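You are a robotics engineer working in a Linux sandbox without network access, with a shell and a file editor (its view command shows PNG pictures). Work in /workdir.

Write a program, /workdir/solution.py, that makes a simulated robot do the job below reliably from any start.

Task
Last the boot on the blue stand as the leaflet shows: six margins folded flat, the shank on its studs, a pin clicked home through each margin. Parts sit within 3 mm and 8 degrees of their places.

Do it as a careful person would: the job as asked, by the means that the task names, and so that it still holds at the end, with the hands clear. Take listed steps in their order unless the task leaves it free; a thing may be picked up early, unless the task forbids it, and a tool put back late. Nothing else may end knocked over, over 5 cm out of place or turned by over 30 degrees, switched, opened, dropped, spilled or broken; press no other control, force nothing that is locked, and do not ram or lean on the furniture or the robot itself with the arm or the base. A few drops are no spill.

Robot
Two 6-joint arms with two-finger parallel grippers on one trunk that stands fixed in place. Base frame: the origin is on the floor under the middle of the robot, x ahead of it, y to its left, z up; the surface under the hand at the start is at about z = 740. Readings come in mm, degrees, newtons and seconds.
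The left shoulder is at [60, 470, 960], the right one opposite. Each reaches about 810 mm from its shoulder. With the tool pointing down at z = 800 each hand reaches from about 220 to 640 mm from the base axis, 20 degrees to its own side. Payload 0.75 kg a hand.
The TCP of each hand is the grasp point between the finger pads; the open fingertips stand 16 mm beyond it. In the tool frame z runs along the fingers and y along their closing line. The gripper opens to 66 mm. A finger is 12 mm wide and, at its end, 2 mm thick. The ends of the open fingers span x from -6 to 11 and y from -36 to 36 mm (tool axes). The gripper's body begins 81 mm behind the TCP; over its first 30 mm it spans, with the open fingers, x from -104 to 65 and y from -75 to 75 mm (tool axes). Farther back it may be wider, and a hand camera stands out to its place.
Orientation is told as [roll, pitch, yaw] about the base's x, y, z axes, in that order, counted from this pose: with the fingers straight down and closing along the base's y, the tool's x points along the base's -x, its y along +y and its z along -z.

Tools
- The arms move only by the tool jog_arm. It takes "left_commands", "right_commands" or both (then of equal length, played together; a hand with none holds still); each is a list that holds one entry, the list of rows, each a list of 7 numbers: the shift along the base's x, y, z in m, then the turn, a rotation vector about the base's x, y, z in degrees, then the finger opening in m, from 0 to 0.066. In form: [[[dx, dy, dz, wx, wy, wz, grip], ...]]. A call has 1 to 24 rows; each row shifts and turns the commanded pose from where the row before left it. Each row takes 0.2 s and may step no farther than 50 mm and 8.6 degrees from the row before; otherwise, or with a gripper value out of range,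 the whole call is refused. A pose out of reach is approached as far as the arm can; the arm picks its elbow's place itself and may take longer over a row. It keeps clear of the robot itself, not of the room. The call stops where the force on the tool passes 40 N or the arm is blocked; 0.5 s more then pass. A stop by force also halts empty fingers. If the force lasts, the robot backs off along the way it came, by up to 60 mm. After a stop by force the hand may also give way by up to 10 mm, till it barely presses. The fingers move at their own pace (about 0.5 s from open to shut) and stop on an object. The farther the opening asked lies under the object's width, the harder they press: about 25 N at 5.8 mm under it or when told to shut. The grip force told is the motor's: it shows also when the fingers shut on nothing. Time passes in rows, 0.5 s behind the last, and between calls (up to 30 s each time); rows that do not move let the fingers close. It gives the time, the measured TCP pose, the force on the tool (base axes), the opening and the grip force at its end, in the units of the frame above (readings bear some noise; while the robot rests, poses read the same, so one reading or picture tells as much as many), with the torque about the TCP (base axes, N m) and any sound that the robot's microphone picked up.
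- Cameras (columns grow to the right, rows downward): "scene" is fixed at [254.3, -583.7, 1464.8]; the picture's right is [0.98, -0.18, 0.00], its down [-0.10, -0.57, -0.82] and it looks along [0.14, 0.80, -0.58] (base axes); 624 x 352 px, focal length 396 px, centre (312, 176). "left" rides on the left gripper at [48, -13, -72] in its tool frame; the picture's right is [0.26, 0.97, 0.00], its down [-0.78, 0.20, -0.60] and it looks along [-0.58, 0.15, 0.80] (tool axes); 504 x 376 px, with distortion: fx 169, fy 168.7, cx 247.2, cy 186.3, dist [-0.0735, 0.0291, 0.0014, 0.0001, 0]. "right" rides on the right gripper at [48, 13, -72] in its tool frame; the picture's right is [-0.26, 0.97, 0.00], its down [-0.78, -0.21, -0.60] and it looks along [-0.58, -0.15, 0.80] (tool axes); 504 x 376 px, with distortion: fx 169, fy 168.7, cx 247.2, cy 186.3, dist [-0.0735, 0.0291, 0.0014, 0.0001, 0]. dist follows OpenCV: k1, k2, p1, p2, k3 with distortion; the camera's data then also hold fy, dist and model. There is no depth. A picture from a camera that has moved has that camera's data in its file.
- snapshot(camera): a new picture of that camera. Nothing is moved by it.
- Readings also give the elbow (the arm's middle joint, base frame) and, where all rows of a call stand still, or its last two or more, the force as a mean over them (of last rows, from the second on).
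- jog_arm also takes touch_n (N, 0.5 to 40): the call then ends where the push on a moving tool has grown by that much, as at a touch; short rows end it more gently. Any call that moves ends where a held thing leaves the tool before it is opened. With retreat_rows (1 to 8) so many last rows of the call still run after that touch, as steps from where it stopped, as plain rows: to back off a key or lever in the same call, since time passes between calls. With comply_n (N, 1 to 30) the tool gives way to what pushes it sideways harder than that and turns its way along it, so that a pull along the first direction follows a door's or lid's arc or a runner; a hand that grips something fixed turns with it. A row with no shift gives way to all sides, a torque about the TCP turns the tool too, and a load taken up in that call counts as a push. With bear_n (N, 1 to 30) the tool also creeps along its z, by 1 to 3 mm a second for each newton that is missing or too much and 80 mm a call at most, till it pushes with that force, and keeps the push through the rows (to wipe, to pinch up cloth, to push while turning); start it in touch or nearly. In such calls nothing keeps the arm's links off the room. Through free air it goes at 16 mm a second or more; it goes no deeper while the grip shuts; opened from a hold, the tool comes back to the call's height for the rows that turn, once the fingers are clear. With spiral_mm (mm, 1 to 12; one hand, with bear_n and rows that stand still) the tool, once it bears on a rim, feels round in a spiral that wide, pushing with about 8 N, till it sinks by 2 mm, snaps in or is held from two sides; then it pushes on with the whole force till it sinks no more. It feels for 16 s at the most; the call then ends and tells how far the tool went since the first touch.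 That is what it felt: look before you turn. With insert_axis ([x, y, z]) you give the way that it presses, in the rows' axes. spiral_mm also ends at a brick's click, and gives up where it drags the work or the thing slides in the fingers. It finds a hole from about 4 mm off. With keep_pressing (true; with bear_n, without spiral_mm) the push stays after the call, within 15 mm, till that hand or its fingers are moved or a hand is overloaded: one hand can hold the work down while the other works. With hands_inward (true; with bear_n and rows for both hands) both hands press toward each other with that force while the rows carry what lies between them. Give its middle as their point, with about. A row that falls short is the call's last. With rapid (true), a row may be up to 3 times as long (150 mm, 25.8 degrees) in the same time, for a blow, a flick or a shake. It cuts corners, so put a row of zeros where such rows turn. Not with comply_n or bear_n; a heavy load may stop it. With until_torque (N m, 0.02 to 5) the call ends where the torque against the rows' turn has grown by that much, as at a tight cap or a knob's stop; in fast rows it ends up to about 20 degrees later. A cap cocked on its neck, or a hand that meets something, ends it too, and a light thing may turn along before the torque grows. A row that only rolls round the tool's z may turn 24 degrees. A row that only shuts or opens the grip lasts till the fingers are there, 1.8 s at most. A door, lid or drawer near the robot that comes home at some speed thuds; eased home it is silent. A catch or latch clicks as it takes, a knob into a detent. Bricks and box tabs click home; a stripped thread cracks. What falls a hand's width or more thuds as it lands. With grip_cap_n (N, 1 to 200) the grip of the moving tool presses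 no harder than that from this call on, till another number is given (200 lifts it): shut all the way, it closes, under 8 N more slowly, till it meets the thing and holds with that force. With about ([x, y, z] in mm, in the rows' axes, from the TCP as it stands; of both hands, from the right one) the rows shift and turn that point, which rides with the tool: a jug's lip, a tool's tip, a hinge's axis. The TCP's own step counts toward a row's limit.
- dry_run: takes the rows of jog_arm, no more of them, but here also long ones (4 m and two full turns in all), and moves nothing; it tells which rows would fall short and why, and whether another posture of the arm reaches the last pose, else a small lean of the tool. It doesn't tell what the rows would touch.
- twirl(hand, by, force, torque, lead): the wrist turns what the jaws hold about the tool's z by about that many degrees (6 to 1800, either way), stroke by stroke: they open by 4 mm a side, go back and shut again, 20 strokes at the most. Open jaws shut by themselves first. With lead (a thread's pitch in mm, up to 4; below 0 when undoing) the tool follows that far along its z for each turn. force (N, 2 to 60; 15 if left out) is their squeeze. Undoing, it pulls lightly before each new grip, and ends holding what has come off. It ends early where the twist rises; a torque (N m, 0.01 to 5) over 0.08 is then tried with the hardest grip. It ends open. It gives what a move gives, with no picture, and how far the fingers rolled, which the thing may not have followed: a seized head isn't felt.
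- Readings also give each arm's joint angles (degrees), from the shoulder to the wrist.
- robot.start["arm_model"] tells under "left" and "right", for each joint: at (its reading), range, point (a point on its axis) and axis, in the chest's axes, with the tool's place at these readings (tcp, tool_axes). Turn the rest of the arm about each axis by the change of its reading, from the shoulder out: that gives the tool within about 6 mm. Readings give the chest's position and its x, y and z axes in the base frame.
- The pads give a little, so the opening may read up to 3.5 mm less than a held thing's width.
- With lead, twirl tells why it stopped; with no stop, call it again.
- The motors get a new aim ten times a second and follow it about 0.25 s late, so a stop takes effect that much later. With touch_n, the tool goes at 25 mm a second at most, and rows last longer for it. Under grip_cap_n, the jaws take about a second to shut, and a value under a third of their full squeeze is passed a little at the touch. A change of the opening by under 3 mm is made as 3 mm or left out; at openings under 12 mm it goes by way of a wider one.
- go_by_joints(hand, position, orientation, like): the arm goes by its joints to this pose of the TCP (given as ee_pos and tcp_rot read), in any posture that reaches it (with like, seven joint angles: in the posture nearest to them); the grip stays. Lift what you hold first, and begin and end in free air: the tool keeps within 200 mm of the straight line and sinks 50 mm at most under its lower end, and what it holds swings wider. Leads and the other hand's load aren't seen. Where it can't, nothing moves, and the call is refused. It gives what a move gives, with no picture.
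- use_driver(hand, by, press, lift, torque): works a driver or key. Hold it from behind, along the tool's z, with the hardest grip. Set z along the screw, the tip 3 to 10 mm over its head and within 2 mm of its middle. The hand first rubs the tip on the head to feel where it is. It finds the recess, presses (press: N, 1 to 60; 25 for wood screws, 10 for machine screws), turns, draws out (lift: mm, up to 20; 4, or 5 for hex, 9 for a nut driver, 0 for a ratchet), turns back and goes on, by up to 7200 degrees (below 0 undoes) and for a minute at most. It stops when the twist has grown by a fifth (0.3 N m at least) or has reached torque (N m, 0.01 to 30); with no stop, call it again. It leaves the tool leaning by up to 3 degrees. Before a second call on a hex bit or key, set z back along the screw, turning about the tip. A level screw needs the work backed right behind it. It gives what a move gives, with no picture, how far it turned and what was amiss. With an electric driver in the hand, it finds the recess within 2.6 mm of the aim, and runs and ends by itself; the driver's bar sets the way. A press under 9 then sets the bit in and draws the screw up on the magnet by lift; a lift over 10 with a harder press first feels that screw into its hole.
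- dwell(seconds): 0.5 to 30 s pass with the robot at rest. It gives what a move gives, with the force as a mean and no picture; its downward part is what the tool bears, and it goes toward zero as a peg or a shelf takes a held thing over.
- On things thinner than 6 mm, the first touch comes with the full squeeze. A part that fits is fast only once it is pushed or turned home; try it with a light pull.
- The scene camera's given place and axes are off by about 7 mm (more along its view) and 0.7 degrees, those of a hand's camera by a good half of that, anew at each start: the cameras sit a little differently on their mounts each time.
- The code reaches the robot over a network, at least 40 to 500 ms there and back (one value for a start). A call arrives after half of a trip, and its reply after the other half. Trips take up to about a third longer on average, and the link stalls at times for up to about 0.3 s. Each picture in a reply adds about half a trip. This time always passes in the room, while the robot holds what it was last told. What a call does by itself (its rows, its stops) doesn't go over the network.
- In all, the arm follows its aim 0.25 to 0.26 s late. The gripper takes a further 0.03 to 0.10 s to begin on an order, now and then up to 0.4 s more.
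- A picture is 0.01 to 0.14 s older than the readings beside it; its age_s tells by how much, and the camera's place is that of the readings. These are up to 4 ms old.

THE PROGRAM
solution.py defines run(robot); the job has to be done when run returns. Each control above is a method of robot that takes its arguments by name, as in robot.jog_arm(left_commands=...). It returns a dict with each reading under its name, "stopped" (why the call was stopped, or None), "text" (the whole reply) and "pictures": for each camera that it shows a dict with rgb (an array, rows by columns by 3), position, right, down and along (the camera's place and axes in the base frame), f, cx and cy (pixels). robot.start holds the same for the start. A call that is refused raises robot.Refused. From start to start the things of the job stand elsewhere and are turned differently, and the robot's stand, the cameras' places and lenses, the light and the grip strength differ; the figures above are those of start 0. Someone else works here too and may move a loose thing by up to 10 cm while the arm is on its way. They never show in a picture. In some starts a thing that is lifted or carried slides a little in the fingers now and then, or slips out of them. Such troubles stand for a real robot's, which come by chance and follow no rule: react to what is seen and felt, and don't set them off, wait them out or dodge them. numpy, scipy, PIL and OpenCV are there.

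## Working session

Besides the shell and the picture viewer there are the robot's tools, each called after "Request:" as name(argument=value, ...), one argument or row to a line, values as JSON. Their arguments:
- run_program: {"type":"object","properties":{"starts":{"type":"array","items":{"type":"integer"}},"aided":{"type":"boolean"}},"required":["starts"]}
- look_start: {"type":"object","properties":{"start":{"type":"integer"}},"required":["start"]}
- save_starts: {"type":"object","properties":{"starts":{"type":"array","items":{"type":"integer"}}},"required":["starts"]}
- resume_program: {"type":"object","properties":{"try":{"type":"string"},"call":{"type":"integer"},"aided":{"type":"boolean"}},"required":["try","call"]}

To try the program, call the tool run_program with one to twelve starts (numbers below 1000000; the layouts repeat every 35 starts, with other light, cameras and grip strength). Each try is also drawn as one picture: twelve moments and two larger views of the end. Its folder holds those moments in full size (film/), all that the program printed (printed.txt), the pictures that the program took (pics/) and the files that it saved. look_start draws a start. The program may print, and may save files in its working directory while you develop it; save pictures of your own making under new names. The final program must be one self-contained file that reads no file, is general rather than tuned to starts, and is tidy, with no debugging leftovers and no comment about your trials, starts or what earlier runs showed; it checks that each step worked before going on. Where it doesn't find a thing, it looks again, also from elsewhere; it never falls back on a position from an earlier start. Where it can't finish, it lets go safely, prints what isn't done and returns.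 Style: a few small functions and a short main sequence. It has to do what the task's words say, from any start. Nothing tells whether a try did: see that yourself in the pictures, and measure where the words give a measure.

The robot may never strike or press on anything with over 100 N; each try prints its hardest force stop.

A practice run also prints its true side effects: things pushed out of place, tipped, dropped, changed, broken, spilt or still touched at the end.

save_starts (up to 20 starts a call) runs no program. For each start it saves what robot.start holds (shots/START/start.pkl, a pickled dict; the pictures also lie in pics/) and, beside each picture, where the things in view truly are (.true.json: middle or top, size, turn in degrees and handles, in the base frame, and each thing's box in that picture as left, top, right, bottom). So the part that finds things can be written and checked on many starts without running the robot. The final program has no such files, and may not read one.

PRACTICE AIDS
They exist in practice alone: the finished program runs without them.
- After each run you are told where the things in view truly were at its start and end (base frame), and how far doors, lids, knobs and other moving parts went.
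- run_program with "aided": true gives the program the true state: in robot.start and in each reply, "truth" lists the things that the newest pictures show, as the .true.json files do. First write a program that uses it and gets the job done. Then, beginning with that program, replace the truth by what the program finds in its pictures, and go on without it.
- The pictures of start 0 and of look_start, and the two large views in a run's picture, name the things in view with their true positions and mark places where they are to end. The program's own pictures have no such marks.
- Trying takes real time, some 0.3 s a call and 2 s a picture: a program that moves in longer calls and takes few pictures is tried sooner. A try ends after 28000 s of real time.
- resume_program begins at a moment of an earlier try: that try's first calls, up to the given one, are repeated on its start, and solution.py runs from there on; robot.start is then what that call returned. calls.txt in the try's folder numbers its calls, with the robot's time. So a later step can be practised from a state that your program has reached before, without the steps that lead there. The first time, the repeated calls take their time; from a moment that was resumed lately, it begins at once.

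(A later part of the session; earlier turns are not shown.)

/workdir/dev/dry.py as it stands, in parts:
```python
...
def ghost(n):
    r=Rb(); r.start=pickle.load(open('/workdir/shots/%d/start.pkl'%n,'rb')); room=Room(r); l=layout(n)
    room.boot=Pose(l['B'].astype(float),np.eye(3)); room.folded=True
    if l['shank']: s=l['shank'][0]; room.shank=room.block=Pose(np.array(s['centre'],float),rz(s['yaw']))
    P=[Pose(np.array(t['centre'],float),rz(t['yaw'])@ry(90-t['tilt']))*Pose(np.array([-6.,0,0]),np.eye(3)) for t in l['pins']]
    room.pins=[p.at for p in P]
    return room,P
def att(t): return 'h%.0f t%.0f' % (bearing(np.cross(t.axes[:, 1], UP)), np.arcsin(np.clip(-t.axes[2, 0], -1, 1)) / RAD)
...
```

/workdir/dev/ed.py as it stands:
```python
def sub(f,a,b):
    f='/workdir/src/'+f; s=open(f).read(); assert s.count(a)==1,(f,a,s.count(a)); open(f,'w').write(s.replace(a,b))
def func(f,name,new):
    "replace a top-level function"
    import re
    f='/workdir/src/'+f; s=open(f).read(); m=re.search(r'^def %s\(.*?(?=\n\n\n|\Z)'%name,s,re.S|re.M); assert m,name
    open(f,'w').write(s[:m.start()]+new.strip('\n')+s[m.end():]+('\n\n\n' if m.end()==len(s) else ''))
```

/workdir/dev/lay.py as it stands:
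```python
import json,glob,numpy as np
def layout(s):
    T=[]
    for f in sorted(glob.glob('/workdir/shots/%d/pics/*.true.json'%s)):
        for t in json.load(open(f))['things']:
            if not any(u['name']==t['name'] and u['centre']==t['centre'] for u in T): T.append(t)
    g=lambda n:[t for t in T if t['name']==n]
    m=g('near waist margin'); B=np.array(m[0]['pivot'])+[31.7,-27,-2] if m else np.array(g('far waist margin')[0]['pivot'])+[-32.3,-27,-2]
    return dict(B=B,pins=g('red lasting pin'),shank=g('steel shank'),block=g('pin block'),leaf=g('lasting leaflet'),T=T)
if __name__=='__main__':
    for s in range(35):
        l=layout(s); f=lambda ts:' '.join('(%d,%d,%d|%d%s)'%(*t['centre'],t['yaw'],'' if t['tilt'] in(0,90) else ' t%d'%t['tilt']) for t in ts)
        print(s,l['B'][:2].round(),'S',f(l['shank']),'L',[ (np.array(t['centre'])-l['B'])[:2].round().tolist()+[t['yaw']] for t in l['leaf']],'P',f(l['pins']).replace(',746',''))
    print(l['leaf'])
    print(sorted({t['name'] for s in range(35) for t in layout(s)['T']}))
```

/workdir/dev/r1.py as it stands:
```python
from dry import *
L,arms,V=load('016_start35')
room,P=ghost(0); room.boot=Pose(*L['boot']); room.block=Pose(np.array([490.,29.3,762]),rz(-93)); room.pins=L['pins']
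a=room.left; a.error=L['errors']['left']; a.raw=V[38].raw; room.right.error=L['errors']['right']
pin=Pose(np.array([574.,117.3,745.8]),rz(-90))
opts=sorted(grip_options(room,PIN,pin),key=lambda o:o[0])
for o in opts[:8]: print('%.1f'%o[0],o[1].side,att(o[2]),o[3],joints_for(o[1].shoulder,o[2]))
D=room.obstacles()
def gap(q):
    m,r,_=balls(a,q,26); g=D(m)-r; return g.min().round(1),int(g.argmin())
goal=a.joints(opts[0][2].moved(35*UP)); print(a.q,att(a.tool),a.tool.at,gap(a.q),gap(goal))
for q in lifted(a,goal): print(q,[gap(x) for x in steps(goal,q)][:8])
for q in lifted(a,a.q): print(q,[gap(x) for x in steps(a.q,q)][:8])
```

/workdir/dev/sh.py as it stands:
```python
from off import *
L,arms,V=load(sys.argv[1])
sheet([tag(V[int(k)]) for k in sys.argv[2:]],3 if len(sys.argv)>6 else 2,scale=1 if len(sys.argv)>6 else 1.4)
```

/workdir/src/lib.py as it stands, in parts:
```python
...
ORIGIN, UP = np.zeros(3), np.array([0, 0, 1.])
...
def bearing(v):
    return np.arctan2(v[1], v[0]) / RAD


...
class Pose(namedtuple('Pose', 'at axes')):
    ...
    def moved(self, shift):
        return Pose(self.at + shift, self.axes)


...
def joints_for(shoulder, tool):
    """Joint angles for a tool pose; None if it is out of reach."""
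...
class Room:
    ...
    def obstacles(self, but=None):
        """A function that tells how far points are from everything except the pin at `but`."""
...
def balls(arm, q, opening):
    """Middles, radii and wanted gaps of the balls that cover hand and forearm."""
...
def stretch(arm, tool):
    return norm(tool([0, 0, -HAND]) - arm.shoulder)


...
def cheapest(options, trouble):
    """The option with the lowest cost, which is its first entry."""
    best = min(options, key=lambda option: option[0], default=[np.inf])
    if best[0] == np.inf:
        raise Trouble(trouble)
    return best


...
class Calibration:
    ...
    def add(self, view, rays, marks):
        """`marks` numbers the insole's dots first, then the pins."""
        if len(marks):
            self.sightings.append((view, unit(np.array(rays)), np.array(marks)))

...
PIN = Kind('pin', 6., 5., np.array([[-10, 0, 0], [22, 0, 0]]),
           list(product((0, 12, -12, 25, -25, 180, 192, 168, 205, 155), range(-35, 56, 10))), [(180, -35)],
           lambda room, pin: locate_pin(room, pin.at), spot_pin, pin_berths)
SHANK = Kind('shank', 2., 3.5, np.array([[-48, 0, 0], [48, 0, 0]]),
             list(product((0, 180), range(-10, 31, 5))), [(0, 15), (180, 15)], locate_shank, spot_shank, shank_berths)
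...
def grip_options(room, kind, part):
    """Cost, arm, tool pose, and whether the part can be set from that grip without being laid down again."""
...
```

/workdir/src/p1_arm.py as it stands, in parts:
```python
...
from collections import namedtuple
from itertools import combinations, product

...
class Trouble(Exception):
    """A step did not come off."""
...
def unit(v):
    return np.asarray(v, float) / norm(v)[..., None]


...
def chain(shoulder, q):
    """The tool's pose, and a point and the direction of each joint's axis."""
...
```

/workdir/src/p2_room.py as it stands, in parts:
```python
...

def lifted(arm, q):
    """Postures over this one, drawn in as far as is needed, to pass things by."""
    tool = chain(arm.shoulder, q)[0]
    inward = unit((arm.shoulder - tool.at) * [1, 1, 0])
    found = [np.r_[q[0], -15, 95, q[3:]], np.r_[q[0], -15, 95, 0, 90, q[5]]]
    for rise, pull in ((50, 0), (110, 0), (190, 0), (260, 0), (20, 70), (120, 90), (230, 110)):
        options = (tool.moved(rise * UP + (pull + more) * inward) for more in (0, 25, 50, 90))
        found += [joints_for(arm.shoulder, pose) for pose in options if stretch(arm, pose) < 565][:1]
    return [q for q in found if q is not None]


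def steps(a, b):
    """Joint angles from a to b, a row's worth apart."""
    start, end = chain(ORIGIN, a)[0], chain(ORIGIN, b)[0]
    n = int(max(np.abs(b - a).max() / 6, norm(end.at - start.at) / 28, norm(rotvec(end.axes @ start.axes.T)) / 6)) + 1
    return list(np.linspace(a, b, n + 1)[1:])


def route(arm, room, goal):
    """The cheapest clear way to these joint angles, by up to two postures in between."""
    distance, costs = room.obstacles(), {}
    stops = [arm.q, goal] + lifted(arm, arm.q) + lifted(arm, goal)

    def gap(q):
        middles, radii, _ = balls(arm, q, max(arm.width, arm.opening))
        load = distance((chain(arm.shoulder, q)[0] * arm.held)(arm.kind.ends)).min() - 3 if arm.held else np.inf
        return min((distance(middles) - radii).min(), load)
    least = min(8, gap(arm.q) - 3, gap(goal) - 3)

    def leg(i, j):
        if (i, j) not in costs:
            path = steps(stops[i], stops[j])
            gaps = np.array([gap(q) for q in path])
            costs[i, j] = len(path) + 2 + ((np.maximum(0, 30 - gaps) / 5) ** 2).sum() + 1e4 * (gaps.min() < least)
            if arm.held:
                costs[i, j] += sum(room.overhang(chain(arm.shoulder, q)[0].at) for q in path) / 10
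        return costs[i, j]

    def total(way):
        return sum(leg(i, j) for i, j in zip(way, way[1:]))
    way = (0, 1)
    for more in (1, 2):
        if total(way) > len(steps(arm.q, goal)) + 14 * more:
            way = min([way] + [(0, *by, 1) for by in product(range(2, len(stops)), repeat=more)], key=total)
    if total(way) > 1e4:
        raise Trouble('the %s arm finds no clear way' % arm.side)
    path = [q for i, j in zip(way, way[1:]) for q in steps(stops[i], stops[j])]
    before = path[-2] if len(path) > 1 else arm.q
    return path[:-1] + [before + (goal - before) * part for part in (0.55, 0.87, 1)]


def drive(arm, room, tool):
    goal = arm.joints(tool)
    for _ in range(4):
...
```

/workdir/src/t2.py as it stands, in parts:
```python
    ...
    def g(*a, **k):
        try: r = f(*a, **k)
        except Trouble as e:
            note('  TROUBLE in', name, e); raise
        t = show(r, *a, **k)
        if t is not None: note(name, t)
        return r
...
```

```bash
cd /workdir/dev && cat > r2.py <<'E'
from dry import *
names=['table','leaf','upper','last','post','plate','st2','st2b','side']
def closest(room,arm,tool,but):
    q=joints_for(arm.shoulder,tool); m,r,w=balls(arm,q,26); g=room.obstacles(but=but)(m)-r; k=(g/w)[12:].argmin()+12
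    return 'ball%d gap %.0f at %s fing %.0f'%(k-12,g[k],(m[k]-room.boot.at).round(),g[:12].min())
for n in range(35):
    room,P=ghost(n)
    for kind,p in [(SHANK,room.shank)]*(room.shank is not None)+[(PIN,p) for p in P]:
        try:
            c,arm,tool,ready=cheapest(grip_options(room,kind,p),'none')
            if c>14: print(n,kind.name,(p.at-room.boot.at)[:2].round(),room.boot.at[:2],'y%.0f'%bearing(p.axes[:,0]),arm.side,att(tool),ready,'%.0f'%c,'str %.0f'%stretch(arm,tool),closest(room,arm,tool.moved(UP),p.at))
        except Trouble as e: print(n,kind.name,(p.at-room.boot.at)[:2].round(),room.boot.at[:2],'y%.0f'%bearing(p.axes[:,0]),'NONE')
E
python r2.py
```

```text
0 pin [ 111. -153.] [462.7 274. ] y-91 left h77 t-35 True 19 str 589 ball10 gap 6 at [52.  6. 34.] fing 4
1 pin [  95. -194.] [462.7 274. ] y72 left h-83 t25 False 25 str 575 ball4 gap 1 at [  40. -156.  -65.] fing 3
2 pin [ -51. -123.] [462.7 174. ] y-144 left h11 t45 False 17 str 495 ball0 gap 7 at [ -82. -129.  -20.] fing 1
4 pin [ -48. -115.] [462.7 224. ] y-180 left h0 t45 False 22 str 420 ball0 gap 3 at [ -79. -115.  -20.] fing 0
7 shank [  30. -244.] [512.7 224. ] y-90 right h90 t30 False 26 str 594 ball4 gap 67 at [  80. -298.  -52.] fing 15
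7 pin [  -3. -190.] [512.7 224. ] y152 left h-3 t45 False 30 str 527 ball6 gap 14 at [-105. -184. -125.] fing -2
11 pin [ 125. -220.] [462.7 174. ] y105 right h80 t55 False 17 str 565 ball6 gap 10 at [ 106. -326. -145.] fing 3
12 pin [   7. -192.] [412.7 224. ] y110 right h110 t35 False 32 str 561 ball6 gap 25 at [  39. -279. -110.] fing -2
14 pin [  72. -152.] [412.7 224. ] y-85 right h70 t45 False 14 str 552 ball6 gap 17 at [  37. -248. -127.] fing 4
14 pin [ -38. -153.] [412.7 224. ] y-67 right h88 t45 False 15 str 503 ball6 gap 10 at [ -42. -255. -125.] fing 1
14 pin [ 122. -133.] [412.7 224. ] y-133 left h-108 t35 False 19 str 578 ball3 gap 7 at [189. -89. -74.] fing 4
17 shank [  30. -244.] [512.7 224. ] y-90 right h90 t30 False 26 str 594 ball6 gap 66 at [  30. -332.  -85.] fing 15
17 pin [  76. -163.] [512.7 224. ] y-174 NONE
19 shank [  34. -229.] [512.7 224. ] y-83 NONE
19 pin [ 132. -157.] [512.7 224. ] y100 NONE
19 pin [  -8. -204.] [512.7 224. ] y15 left h3 t25 False 26 str 578 ball3 gap 6 at [ -56. -156.  -59.] fing -1
23 shank [  30. -244.] [512.7 224. ] y-90 right h90 t30 False 26 str 594 ball6 gap 60 at [  30. -332.  -85.] fing 15
24 pin [  57. -249.] [462.7 174. ] y-30 right h-18 t35 False 14 str 555 ball3 gap 26 at [  14. -182.  -71.] fing 0
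25 pin [ -19. -189.] [412.7 224. ] y15 right h40 t25 False 35 str 523 ball0 gap 10 at [  -3. -175.  -21.] fing -2
27 pin [ -26. -269.] [462.7 174. ] y1 right h1 t-15 False 36 str 575 ball3 gap 58 at [   6. -219.  -56.] fing -1
27 pin [-82. -22.] [462.7 174. ] y-63 left h-63 t45 False 19 str 319 ball3 gap 7 at [-73.  71. -86.] fing 4
28 pin [ -10. -210.] [462.7 224. ] y-27 left h-2 t15 False 25 str 568 ball3 gap -0 at [ -34. -159.  -54.] fing 0
32 pin [ 105. -229.] [462.7 174. ] y121 right h96 t45 False 30 str 591 ball4 gap 9 at [ 163. -302.  -86.] fing 4
```

```bash
cd /workdir/dev && python - <<'E'
from ed import *
func('p2_room.py','lifted','''
def lifted(arm, q):
    """Postures over and round this one, drawn in as far as is needed, to pass things by."""
    tool = chain(arm.shoulder, q)[0]
    inward = unit((arm.shoulder - tool.at) * [1, 1, 0])
    found = [np.r_[q[0], -15, 95, q[3:]], np.r_[q[0], -15, 95, 0, 90, q[5]]]
    for rise, pull, aside in ((50, 0, 0), (110, 0, 0), (190, 0, 0), (20, 70, 0), (120, 90, 0), (240, 60, 0), (40, 0, 40), (40, 0, -40)):
        options = (tool.moved([pull + more, aside, rise] @ np.array([inward, np.cross(UP, inward), UP])) for more in (0, 12, 25, 50, 90))
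        found += [joints_for(arm.shoulder, pose) for pose in options if stretch(arm, pose) < max(565, stretch(arm, tool))][:1]
    return [q for q in found if q is not None]
''')
func('p2_room.py','route','''
def route(arm, room, goal):
    """The cheapest clear way to these joint angles, by way of other postures where that is better."""
    distance = room.obstacles()
    stops = [arm.q, goal] + lifted(arm, arm.q) + lifted(arm, goal)

    def gap(q):
        middles, radii, _ = balls(arm, q, max(arm.width, arm.opening))
        load = distance((chain(arm.shoulder, q)[0] * arm.held)(arm.kind.ends)).min() - 3 if arm.held else np.inf
        return min((distance(middles) - radii).min(), load)
    least = min(5, gap(arm.q) - 3, gap(goal) - 3)

    def risk(path):
        gaps = np.array([gap(q) for q in path])
        overhang = sum(room.overhang(chain(arm.shoulder, q)[0].at) for q in path) if arm.held else 0
        return np.inf if gaps.min() < least else ((np.maximum(0, 30 - gaps) / 5) ** 2).sum() + overhang / 10
    queue, done = [(0, 0, False, (0, 0))], set()
    while queue:
        guess, cost, checked, way = heappop(queue)
        if way[-1] in done or cost == np.inf:
            continue
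        if not checked:
            more = risk(steps(stops[way[-2]], stops[way[-1]]))
            heappush(queue, (guess + more, cost + more, True, way))
        elif way[-1] == 1:
            path = [q for i, j in zip(way[1:], way[2:]) for q in steps(stops[i], stops[j])]
            before = path[-2] if len(path) > 1 else arm.q
            return path[:-1] + [before + (goal - before) * part for part in (0.55, 0.87, 1)]
        else:
            done.add(way[-1])
            for k in set(range(len(stops))) - done:
                further = cost + len(steps(stops[way[-1]], stops[k])) + 3
                heappush(queue, (further + len(steps(stops[k], goal)), further, False, way + (k,)))
    raise Trouble('the %s arm finds no clear way' % arm.side)
''')
sub('p1_arm.py',"from itertools import","from heapq import heappop, heappush\nfrom itertools import")
E
cd .. && ./mk.sh src/t2.py && cat >> dev/r1.py <<'E'
t=time.time(); a.opening=a.width=26; p=route(a,room,goal); print(len(p),[gap(q) for q in p],time.time()-t)
E
cd dev && python r1.py | tail -1 | sed 's/np.float64//g'
```

```text
40 [((36.1), 3), ((32.2), 3), ((31.8), 3), ((34.1), 1), ((45.1), 1), ((62.9), 1), ((83.7), 1), ((105.8), 1), ((128.5), 1), ((114.1), 1), ((101.2), 1), ((89.5), 1), ((79.2), 1), ((70.1), 1), ((62.3), 1), ((56.1), 1), ((51.5), 1), ((48.7), 1), ((47.8), 1), ((48.8), 1), ((51.3), 0), ((55.3), 0), ((61.1), 0), ((68.7), 0), ((77.8), 0), ((88.8), 0), ((102.1), 0), ((82.1), 0), ((64.2), 0), ((50.3), 0), ((43.0), 3), ((35.9), 4), ((30.4), 4), ((23.8), 15), ((16.4), 15), ((11.3), 15), ((7.4), 15), ((4.9), 15), ((3.4), 15), ((2.8), 15)] 0.3454265594482422
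```

Request:
run_program(
  starts=[38,45,56],
  aided=true,
)

```text
start 38: the program ran to its end; ended at 916 s after 512 calls; force stops 0; side effects: none; picture: runs/017_start38/film.png
truly, at the start (base frame, mm): steel shank middle [493.0, -70.0, 762.0], turned -90.0 degrees; red lasting pin middle [341.0, -69.0, 746.0], turned -125.0 degrees; red lasting pin middle [371.0, 76.0, 746.0], turned 164.0 degrees; red lasting pin middle [288.0, 126.0, 746.0], turned -6.0 degrees; red lasting pin middle [382.0, -195.0, 746.0], turned 23.0 degrees; red lasting pin middle [310.0, -169.0, 746.0], turned 146.0 degrees; red lasting pin middle [481.0, -194.0, 746.0], turned 19.0 degrees; near ball margin middle [424.0, 121.0, 926.0], turned to 77.9 degrees (shut 0.0, open 80.0); near waist margin middle [430.0, 174.0, 926.0], turned to 75.9 degrees (shut 0.0, open 80.0); near heel margin middle [434.0, 227.0, 926.0], turned to 77.1 degrees (shut 0.0, open 80.0); far ball margin middle [500.0, 121.0, 926.0], turned to 76.6 degrees (shut 0.0, open 80.0); far waist margin middle [496.0, 174.0, 926.0], turned to 74.1 degrees (shut 0.0, open 80.0); far heel margin middle [492.0, 227.0, 926.0], turned to 74.5 degrees (shut 0.0, open 80.0); pin block middle [448.0, -70.0, 750.0], turned -90.0 degrees; orange heel lift middle [460.0, -320.0, 744.0], turned -88.0 degrees
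truly, at the end (base frame, mm): steel shank middle [464.0, 193.0, 919.0], turned 90.0 degrees; red lasting pin middle [341.0, -69.0, 746.0], turned -125.0 degrees; red lasting pin middle [374.0, 84.0, 746.0], turned 74.0 degrees; red lasting pin middle [382.0, -195.0, 746.0], turned 23.0 degrees; red lasting pin middle [310.0, -169.0, 746.0], turned 146.0 degrees; red lasting pin middle [316.0, 12.0, 746.0], turned 110.0 degrees; pin block middle [448.0, -70.0, 750.0], turned -90.0 degrees; near ball margin middle [432.0, 121.0, 917.0], turned to -0.0 degrees (shut 0.0, open 80.0); far ball margin middle [493.0, 121.0, 917.0], turned to -0.0 degrees (shut 0.0, open 80.0); near waist margin middle [437.0, 173.0, 917.0], turned to -0.0 degrees (shut 0.0, open 80.0); far waist margin middle [489.0, 173.0, 918.0], turned to 0.1 degrees (shut 0.0, open 80.0); orange heel lift middle [460.0, -320.0, 744.0], turned -88.0 degrees; near heel margin middle [441.0, 227.0, 917.0], turned to -0.0 degrees (shut 0.0, open 80.0); brown heel lift middle [369.0, -410.0, 744.0], turned -100.0 degrees; press bar middle [338.0, -595.0, 746.0], turned -90.0 degrees; far heel margin middle [485.0, 227.0, 917.0], turned to -0.0 degrees (shut 0.0, open 80.0)
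truly, parts that move: near ball margin turns from 0 (shut) to 80 (open) degrees: 77.9 at the start, -0 to 77.9 on the way, -0 at the end; near waist margin turns from 0 (shut) to 80 (open) degrees: 75.9 at the start, -0 to 75.9 on the way, -0 at the end; near heel margin turns from 0 (shut) to 80 (open) degrees: 77.1 at the start, -0 to 77.1 on the way, -0 at the end; far ball margin turns from 0 (shut) to 80 (open) degrees: 76.6 at the start, -0 to 76.6 on the way, -0 at the end; far waist margin turns from 0 (shut) to 80 (open) degrees: 74.1 at the start, -0 to 74.1 on the way, 0.1 at the end; far heel margin turns from 0 (shut) to 80 (open) degrees: 74.5 at the start, -0 to 74.5 on the way, -0 at the end
tion.py", line 1299, in g
    try: r = f(*a, **k)
             ~^^^^^^^^^
  File "solution.py", line 1082, in fetch
    _, arm, tool, ready = cheapest(grip_options(room, kind, part), 'no hand gets a grip on the %s' % kind.name)
                          ~~~~~~~~^^^^^^^^^^^^^^^^^^^^^^^^^^^^^^^^^^^^^^^^^^^^^^^^^^^^^^^^^^^^^^^^^^^^^^^^^^^^^
  File "solution.py", line 1299, in g
    try: r = f(*a, **k)
             ~^^^^^^^^^
  File "solution.py", line 366, in cheapest
    raise Trouble(trouble)
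<run_path>.Trouble: no hand gets a grip on the pin

[512 916s] END real 596 s, cpu 31 s, 124 pictures

start 45: the program ran to its end; ended at 439 s after 247 calls; force stops 14, the hardest at 52 N; side effects: none; picture: runs/017_start45/film.png
truly, at the start (base frame, mm): steel shank middle [493.0, -70.0, 762.0], turned -90.0 degrees; red lasting pin middle [292.0, 126.0, 746.0], turned -141.0 degrees; red lasting pin middle [402.0, -150.0, 746.0], turned 13.0 degrees; red lasting pin middle [392.0, -212.0, 746.0], turned 13.0 degrees; red lasting pin middle [360.0, -93.0, 746.0], turned -36.0 degrees; red lasting pin middle [380.0, 71.0, 746.0], turned -153.0 degrees; red lasting pin middle [582.0, -56.0, 746.0], turned 104.0 degrees; near ball margin middle [424.0, 121.0, 926.0], turned to 77.9 degrees (shut 0.0, open 80.0); near waist margin middle [430.0, 174.0, 926.0], turned to 75.9 degrees (shut 0.0, open 80.0); near heel margin middle [434.0, 227.0, 926.0], turned to 77.1 degrees (shut 0.0, open 80.0); far ball margin middle [500.0, 121.0, 926.0], turned to 76.6 degrees (shut 0.0, open 80.0); far waist margin middle [496.0, 174.0, 926.0], turned to 74.1 degrees (shut 0.0, open 80.0); far heel margin middle [492.0, 227.0, 926.0], turned to 74.5 degrees (shut 0.0, open 80.0); pin block middle [448.0, -70.0, 750.0], turned -90.0 degrees; orange heel lift middle [460.0, -320.0, 744.0], turned -88.0 degrees
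truly, at the end (base frame, mm): steel shank middle [493.0, -70.0, 762.0], turned -90.0 degrees; red lasting pin middle [292.0, 126.0, 746.0], turned -141.0 degrees; red lasting pin middle [402.0, -150.0, 746.0], turned 13.0 degrees; red lasting pin middle [363.0, -255.0, 746.0], turned 175.0 degrees; red lasting pin middle [360.0, -93.0, 746.0], turned -36.0 degrees; red lasting pin middle [380.0, 71.0, 746.0], turned -153.0 degrees; near waist margin middle [428.0, 174.0, 926.0], turned to 85.4 degrees (shut 0.0, open 80.0); near heel margin middle [429.0, 227.0, 926.0], turned to 105.8 degrees (shut 0.0, open 80.0); far waist margin middle [489.0, 173.0, 917.0], turned to -0.0 degrees (shut 0.0, open 80.0); far heel margin middle [493.0, 227.0, 926.0], turned to 79.0 degrees (shut 0.0, open 80.0); near ball margin middle [424.0, 121.0, 926.0], turned to 77.9 degrees (shut 0.0, open 80.0); far ball margin middle [502.0, 121.0, 927.0], turned to 94.2 degrees (shut 0.0, open 80.0); press bar middle [338.0, -595.0, 746.0], turned -90.0 degrees; brown heel lift middle [369.0, -410.0, 744.0], turned -100.0 degrees; pin block middle [448.0, -70.0, 750.0], turned -90.0 degrees; lasting leaflet middle [736.0, 51.0, 873.0], turned -94.0 degrees
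truly, parts that move: near ball margin turns from 0 (shut) to 80 (open) degrees: 77.9 at the start, 77.9 to 77.9 on the way, 77.9 at the end; near waist margin turns from 0 (shut) to 80 (open) degrees: 75.9 at the start, 75.3 to 96 on the way, 85.4 at the end; near heel margin turns from 0 (shut) to 80 (open) degrees: 77.1 at the start, 77.1 to 110 on the way, 105.8 at the end; far ball margin turns from 0 (shut) to 80 (open) degrees: 76.6 at the start, 76.6 to 110 on the way, 94.2 at the end; far waist margin turns from 0 (shut) to 80 (open) degrees: 74.1 at the start, 0 to 94.3 on the way, -0 at the end; far heel margin turns from 0 (shut) to 80 (open) degrees: 74.5 at the start, 74.5 to 79 on the way, 79 at the end
ll not lie flat
Traceback (most recent call last):
  File "solution.py", line 1289, in run
    try: main(Spy(robot))
         ~~~~^^^^^^^^^^^^
  File "solution.py", line 1351, in main
    fold_side(room, [0, 1, 2]); fold_side(room, [3, 4, 5]); room.folded = True
                                ~~~~~~~~~^^^^^^^^^^^^^^^^^
  File "solution.py", line 1299, in g
    try: r = f(*a, **k)
             ~^^^^^^^^^
  File "solution.py", line 1144, in fold_side
    raise Trouble('a margin will not lie flat')
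<run_path>.Trouble: a margin will not lie flat

[247 439s] END real 281 s, cpu 14 s, 36 pictures

start 56: the program ran to its end; ended at 1260 s after 711 calls; force stops 2, the hardest at 54 N; side effects: lasting pin0 is still touched; picture: runs/017_start56/film.png
truly, at the start (base frame, mm): steel shank middle [443.0, 80.0, 762.0], turned -90.0 degrees; red lasting pin middle [466.0, -50.0, 746.0], turned 123.0 degrees; red lasting pin middle [271.0, 30.0, 746.0], turned -81.0 degrees; red lasting pin middle [326.0, 216.0, 746.0], turned -178.0 degrees; red lasting pin middle [265.0, 216.0, 746.0], turned -160.0 degrees; red lasting pin middle [450.0, -3.0, 746.0], turned 20.0 degrees; red lasting pin middle [415.0, -51.0, 746.0], turned -112.0 degrees; near heel margin middle [384.0, 377.0, 926.0], turned to 77.1 degrees (shut 0.0, open 80.0); near waist margin middle [380.0, 324.0, 926.0], turned to 75.9 degrees (shut 0.0, open 80.0); far heel margin middle [442.0, 377.0, 926.0], turned to 74.5 degrees (shut 0.0, open 80.0); far waist margin middle [446.0, 324.0, 926.0], turned to 74.1 degrees (shut 0.0, open 80.0); near ball margin middle [374.0, 271.0, 926.0], turned to 77.9 degrees (shut 0.0, open 80.0); far ball margin middle [450.0, 271.0, 926.0], turned to 76.6 degrees (shut 0.0, open 80.0); pin block middle [398.0, 80.0, 750.0], turned -90.0 degrees; orange heel lift middle [410.0, -170.0, 744.0], turned -88.0 degrees; brown heel lift middle [319.0, -260.0, 744.0], turned -100.0 degrees
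truly, at the end (base frame, mm): steel shank middle [413.0, 344.0, 919.0], turned 90.0 degrees; red lasting pin middle [308.0, 207.0, 794.0], turned 114.0 degrees; red lasting pin middle [389.0, 324.0, 923.0], turned 82.0 degrees; red lasting pin middle [384.0, 271.0, 923.0], turned 78.0 degrees; red lasting pin middle [433.0, 377.0, 923.0], turned 77.0 degrees; red lasting pin middle [437.0, 324.0, 923.0], turned -168.0 degrees; red lasting pin middle [440.0, 271.0, 923.0], turned 88.0 degrees; pin block middle [398.0, 80.0, 750.0], turned -90.0 degrees; near ball margin middle [382.0, 271.0, 917.0], turned to -0.0 degrees (shut 0.0, open 80.0); near waist margin middle [387.0, 323.0, 917.0], turned to -0.0 degrees (shut 0.0, open 80.0); far ball margin middle [443.0, 271.0, 917.0], turned to -0.0 degrees (shut 0.0, open 80.0); far waist margin middle [439.0, 323.0, 917.0], turned to -0.0 degrees (shut 0.0, open 80.0); near heel margin middle [391.0, 377.0, 918.0], turned to 0.2 degrees (shut 0.0, open 80.0); far heel margin middle [436.0, 377.0, 917.0], turned to -0.0 degrees (shut 0.0, open 80.0); press bar middle [288.0, -445.0, 746.0], turned -90.0 degrees; orange heel lift middle [319.0, -630.0, 744.0], turned -83.0 degrees
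truly, parts that move: near heel margin turns from 0 (shut) to 80 (open) degrees: 77.1 at the start, -0 to 77.1 on the way, 0.2 at the end; near waist margin turns from 0 (shut) to 80 (open) degrees: 75.9 at the start, -0 to 75.9 on the way, -0 at the end; far heel margin turns from 0 (shut) to 80 (open) degrees: 74.5 at the start, -0 to 74.5 on the way, -0 at the end; far waist margin turns from 0 (shut) to 80 (open) degrees: 74.1 at the start, -0 to 74.1 on the way, -0 at the end; near ball margin turns from 0 (shut) to 80 (open) degrees: 77.9 at the start, -0 to 77.9 on the way, -0 at the end; far ball margin turns from 0 (shut) to 80 (open) degrees: 76.6 at the start, -0 to 76.6 on the way, -0 at the end
line 1242, in free_hands
    lay_down(arm, room)
    ~~~~~~~~^^^^^^^^^^^
  File "solution.py", line 1299, in g
    try: r = f(*a, **k)
             ~^^^^^^^^^
  File "solution.py", line 1067, in lay_down
    travel(arm, room, tool.moved(35 * UP))
    ~~~~~~^^^^^^^^^^^^^^^^^^^^^^^^^^^^^^^^
  File "solution.py", line 441, in travel
    drive(arm, room, tool)
    ~~~~~^^^^^^^^^^^^^^^^^
  File "solution.py", line 429, in drive
    raise Trouble('the %s arm is held up on its way' % arm.side)
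<run_path>.Trouble: the left arm is held up on its way

[711 1260s] END real 843 s, cpu 40 s, 116 pictures
```

```bash
cd /workdir; grep '^\[' runs/017_start45/printed.txt | cut -c1-260 | head -60
```

```text
[18 34s] TEXT ['stopped in row 4 (left hand): the force on the tool passed its limit at 40 N (the readings are from after the stop); the commanded pose is now the measured one']
[19 36s] TEXT ['stopped in row 4 (left hand): the force on the tool passed its limit at 40 N (the readings are from after the stop); the commanded pose is now the measured one']
[20 37s] TEXT ['stopped in row 3 (left hand): the force on the tool passed its limit at 40 N (the readings are from after the stop); the commanded pose is now the measured one']
[70 137s] calibrate [ -5.28  -3.1   -4.39   1.61   7.6   -0.04  30.36 -13.48  41.16  -4.09   6.58   2.28  -0.49  14.97 -11.96] [  4.07  -0.58   0.17   4.87  -0.45  -1.12  -1.95  -0.27  -0.47   0.09  -0.37  -0.32  -1.2  -15.39  -1.76] boot [406.4 181.2 916. ] y
[70 137s]   best_shank 10 0.80 [451.8 -52.  762. ] y-81 e0
[70 137s]   best_shank 10 0.80 [ 201.5 -134.1  742. ] y-81 e0
[70 137s]   best_shank 10 0.63 [407.4 239.3 921. ] y-93 e0
[70 137s] survey v30 shank [ 201.5 -134.1  742. ] y-81 e0 pins [[331.0, 95.0, 744.0], [316.0, -73.0, 746.0], [364.0, -131.0, 749.0], [359.0, -193.0, 750.0], [542.0, -21.0, 744.0], [514.0, -39.0, 762.0]]
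[82 164s]   touch left [913.1, 904.0, 895.4, 887.3, 879.3, 871.3]
[96 183s]   touch left [915.9, 907.9, 900.5, 892.6, 884.5, 877.6]
[110 203s]   touch left [917.1, 909.7, 903.3, 896.6, 890.2, 883.5]
[115 212s] covered 1 NOT COVERED
[127 233s]   touch left [913.6, 905.6, 897.2, 889.1, 881.2, 873.5]
[133 244s] fold_side v32 [96.0, 105.8, 94.3, 78.7, 77.9, 76.6]
[139 257s] TEXT ['stopped in row 1 (left hand): the force on the tool passed its limit at 40 N (the readings are from after the stop); the commanded pose is now the measured one']
[143 264s] TEXT ['stopped in row 10 (left hand): the force on the tool passed its limit at 40 N (the readings are from after the stop); the commanded pose is now the measured one']
[145 268s]   touch left [954.8]
[148 272s] fold 3 NOT LOW
[153 281s] TEXT ['stopped in row 9 (left hand): the force on the tool passed its limit at 40 N (the readings are from after the stop); the commanded pose is now the measured one']
[155 285s]   touch left [952.2]
[158 288s] fold 4 NOT LOW
[163 298s] TEXT ['stopped in row 9 (left hand): the force on the tool passed its limit at 40 N (the readings are from after the stop); the commanded pose is now the measured one']
[164 299s]   touch left [949.8]
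[167 303s] fold 5 NOT LOW
[178 325s] TEXT ['stopped in row 7 (left hand): the force on the tool passed its limit at 45 N (the readings are from after the stop); the commanded pose is now the measured one']
[183 335s]   touch left [956.0, 956.1]
[186 339s] fold 3 NOT LOW
[193 348s] TEXT ['stopped in row 8 (left hand): the force on the tool passed its limit at 52 N (the readings are from after the stop); the commanded pose is now the measured one']
[197 356s]   touch left [951.6]
[200 360s] fold 4 NOT LOW
[205 368s] TEXT ['stopped in row 9 (left hand): the force on the tool passed its limit at 40 N (the readings are from after the stop); the commanded pose is now the measured one']
[207 372s]   touch left [949.7]
[210 376s] fold 5 NOT LOW
[220 391s] TEXT ['stopped in row 1 (left hand): the force on the tool passed its limit at 40 N (the readings are from after the stop); the commanded pose is now the measured one']
[222 396s] TEXT ['stopped in row 9 (left hand): the force on the tool passed its limit at 40 N (the readings are from after the stop); the commanded pose is now the measured one']
[224 400s]   touch left [954.7]
[227 404s] fold 3 NOT LOW
[231 412s] TEXT ['stopped in row 9 (left hand): the force on the tool passed its limit at 40 N (the readings are from after the stop); the commanded pose is now the measured one']
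[233 416s]   touch left [952.4]
[236 420s] fold 4 NOT LOW
[241 430s] TEXT ['stopped in row 9 (left hand): the force on the tool passed its limit at 40 N (the readings are from after the stop); the commanded pose is now the measured one']
[242 431s]   touch left [949.8]
[245 434s] fold 5 NOT LOW
[247 439s]   TROUBLE in fold_side a margin will not lie flat
[247 439s] END real 281 s, cpu 14 s, 36 pictures
```

```bash
cd /workdir && grep '^\[' runs/017_start38/printed.txt | grep -v 'best_shank\|touch' | cut -c1-180 | head -70
```

```text
[61 121s] calibrate [ 0.76 -0.28  0.22 -1.71  0.69  0.96  0.81 -3.2  -4.91  0.18 -0.34 -0.15  0.11  1.28 -0.51] [ 0.02 -0.87  0.45  0.86 -0.79  2.64 -2.01 -1.32 -0.71  0.16  0.29  
[61 121s] survey v27 shank [492.4 -68.7 762. ] y-87 e0 pins [[376.0, 75.0, 747.0], [345.0, -63.0, 746.0], [477.0, -194.0, 746.0], [378.0, -196.0, 746.0], [315.0, -172.0, 746.0], [2
[94 178s] fold_side v28 [74.1, -0.0, 76.6, 74.5, -0.0, -0.0]
[126 227s] fold_side v29 [0.1, -0.0, -0.0, -0.0, -0.0, -0.0]
[133 246s] locate_shank v31 [493.4 -68.2 763. ] y-89 e0 TRUE [493.0, -70.0, 762.0] y-90.0 t0
[135 250s] spot_shank v32 by [0. 0. 0.]
[151 265s] take right h91 t25 w12.0 held [ 2.7 -0.  14.4] a-25 TRUE [493.0, -70.0, 762.0] y-90.0 t0
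[157 277s] lay_down right h60 t25 [345.2  80.1 742. ] y-120 e0
[165 303s] locate_shank v34 [344.8  80.4 741. ] y-119 e0 TRUE [345.0, 79.0, 742.0] y-120.0 t0
[167 306s] spot_shank v35 by [0. 0. 0.]
[176 316s] take left h61 t25 w11.8 held [ 3.4  0.  17.1] a-25 TRUE [345.0, 79.0, 742.0] y-120.0 t0
[179 327s] spot_shank v36 by [ 0.5 -0.  -0. ]
[188 336s] shank_sinks False 5.8 at [ 1.6 -0.7]
[199 346s] shank_sinks False 5.6 at [ 2.9 -5.1]
[212 359s] shank_sinks True -0.0 at [0.4 1.1]
[232 386s] press_on 0.7
[238 397s] studs_show v37 False
[238 397s] studs_show v38 True
[244 417s] locate_pin v41 [379.1  82.2 741.2] y167 e9 shaft [0.14, 0.0, 0.01, 0.0] TRUE [373.0, 82.0, 746.0] y74.0 t90
[244 417s] cheapest cost 34.7 (no hand gets a grip on the pin)
[246 419s] spot_pin v42 by [-5.2 -1.   0.8] 
[260 431s]   TROUBLE in take the fingers meet something beside the pin
[260 431s]   TROUBLE in fetch the fingers meet something beside the pin
[260 431s]   TROUBLE in set_pin the fingers meet something beside the pin
[293 487s] survey v55 shank [492.4 -68.7 762. ] y-87 e0 pins [[476.0, -193.0, 747.0], [378.0, -196.0, 746.0], [344.0, -63.0, 747.0], [315.0, -172.0, 746.0], [280.0, 128.0, 746.0], 
[298 498s] locate_pin v57 [ 474.7 -193.3  743.3] y20 e-2 shaft [0.2, 0.58, 0.02, 0.01] TRUE [481.0, -194.0, 746.0] y19.0 t90
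[301 505s] spot_pin v58 by [ 4.5 -1.2  0.2] 
[309 515s] take right h20 t15 w10.8 held [ 2.7  0.  11.6] a165 TRUE [481.0, -194.0, 746.0] y19.0 t90
[316 527s] lay_down right h20 t16 [313.3  10.9 746. ] y20 e0
[319 540s] TEXT ["left hand out of reach, approached as far as the arm can: row 11 (row 11: the arm would meet the robot's body; short by 3.0 mm and 0.0 degrees)"]
[322 545s] locate_pin v60 [308.3   9.9 741.3] y24 e11 shaft [0.17, 0.41, 0.0, 0.0] TRUE [316.0, 12.0, 746.0] y110.0 t90
[322 545s] cheapest cost 33.1 (no hand gets a grip on the pin)
[326 558s]   TROUBLE in spot_pin the pin is not where it was
[326 558s]   TROUBLE in take the pin is not where it was
[326 558s]   TROUBLE in fetch the pin is not where it was
[326 558s]   TROUBLE in set_pin the pin is not where it was
[347 595s] cheapest cost 15.8 (the left camera gets no view)
[359 616s] survey v74 shank [492.4 -68.7 762. ] y-87 e0 pins [[344.0, -63.0, 747.0], [310.0, 11.0, 746.0], [377.0, 83.0, 747.0], [378.0, -196.0, 746.0], [315.0, -172.0, 746.0], [27
[367 644s] locate_pin v76 [346.8 -63.8 739.3] y-125 e-0 shaft [0.0, 0.0, 0.13, 0.05] TRUE [341.0, -69.0, 746.0] y-125.0 t90
[367 644s]   TROUBLE in cheapest no hand gets a grip on the pin
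[367 644s]   TROUBLE in fetch no hand gets a grip on the pin
[367 644s]   TROUBLE in set_pin no hand gets a grip on the pin
[399 699s] survey v89 shank [492.4 -68.7 762. ] y-87 e0 pins [[378.0, -196.0, 746.0], [345.0, -63.0, 747.0], [310.0, 11.0, 746.0], [378.0, 84.0, 747.0], [315.0, -172.0, 745.0], [28
[404 710s] locate_pin v91 [ 378.  -198.1  742.6] y23 e0 shaft [0.22, 0.52, 0.01, 0.0] TRUE [382.0, -195.0, 746.0] y23.0 t90
[404 710s] cheapest cost 14.9 (no hand gets a grip on the pin)
[408 724s] spot_pin v92 by [-2.7  3.   0. ] 
[418 734s]   TROUBLE in take the fingers meet something beside the pin
[418 734s]   TROUBLE in fetch the fingers meet something beside the pin
[418 734s]   TROUBLE in set_pin the fingers meet something beside the pin
[452 794s] survey v105 shank [492.4 -68.7 762. ] y-87 e0 pins [[378.0, 84.0, 747.0], [378.0, -196.0, 746.0], [310.0, 12.0, 746.0], [344.0, -63.0, 747.0], [281.0, 128.0, 747.0], [31
[459 818s] locate_pin v107 [379.3  83.  741.1] y165 e8 shaft [0.01, 0.0, 0.24, 0.0] TRUE [374.0, 84.0, 746.0] y74.0 t90
[459 818s] cheapest cost 38.0 (no hand gets a grip on the pin)
[461 820s] spot_pin v108 by [-3.2 -3.5  0.5] 
[471 831s]   TROUBLE in take the fingers meet something beside the pin
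[471 831s]   TROUBLE in fetch the fingers meet something beside the pin
[471 831s]   TROUBLE in set_pin the fingers meet something beside the pin
[492 867s] cheapest cost 16.7 (the left camera gets no view)
[504 888s] survey v121 shank [492.4 -68.7 762. ] y-87 e0 pins [[344.0, -63.0, 747.0], [310.0, 11.0, 747.0], [378.0, -196.0, 746.0], [378.0, 83.0, 747.0], [315.0, -172.0, 746.0], [2
[512 916s] locate_pin v123 [347.6 -64.3 738.4] y-125 e-1 shaft [0.0, 0.0, 0.09, 0.04] TRUE [341.0, -69.0, 746.0] y-125.0 t90
[512 916s]   TROUBLE in cheapest no hand gets a grip on the pin
[512 916s]   TROUBLE in fetch no hand gets a grip on the pin
[512 916s]   TROUBLE in set_pin no hand gets a grip on the pin
[512 916s] END real 596 s, cpu 31 s, 124 pictures
```

```bash
cd /workdir && python dev/sh.py 017_start45 0 1 2 3 4 5 6 7 8
```

```text
(no output)
```

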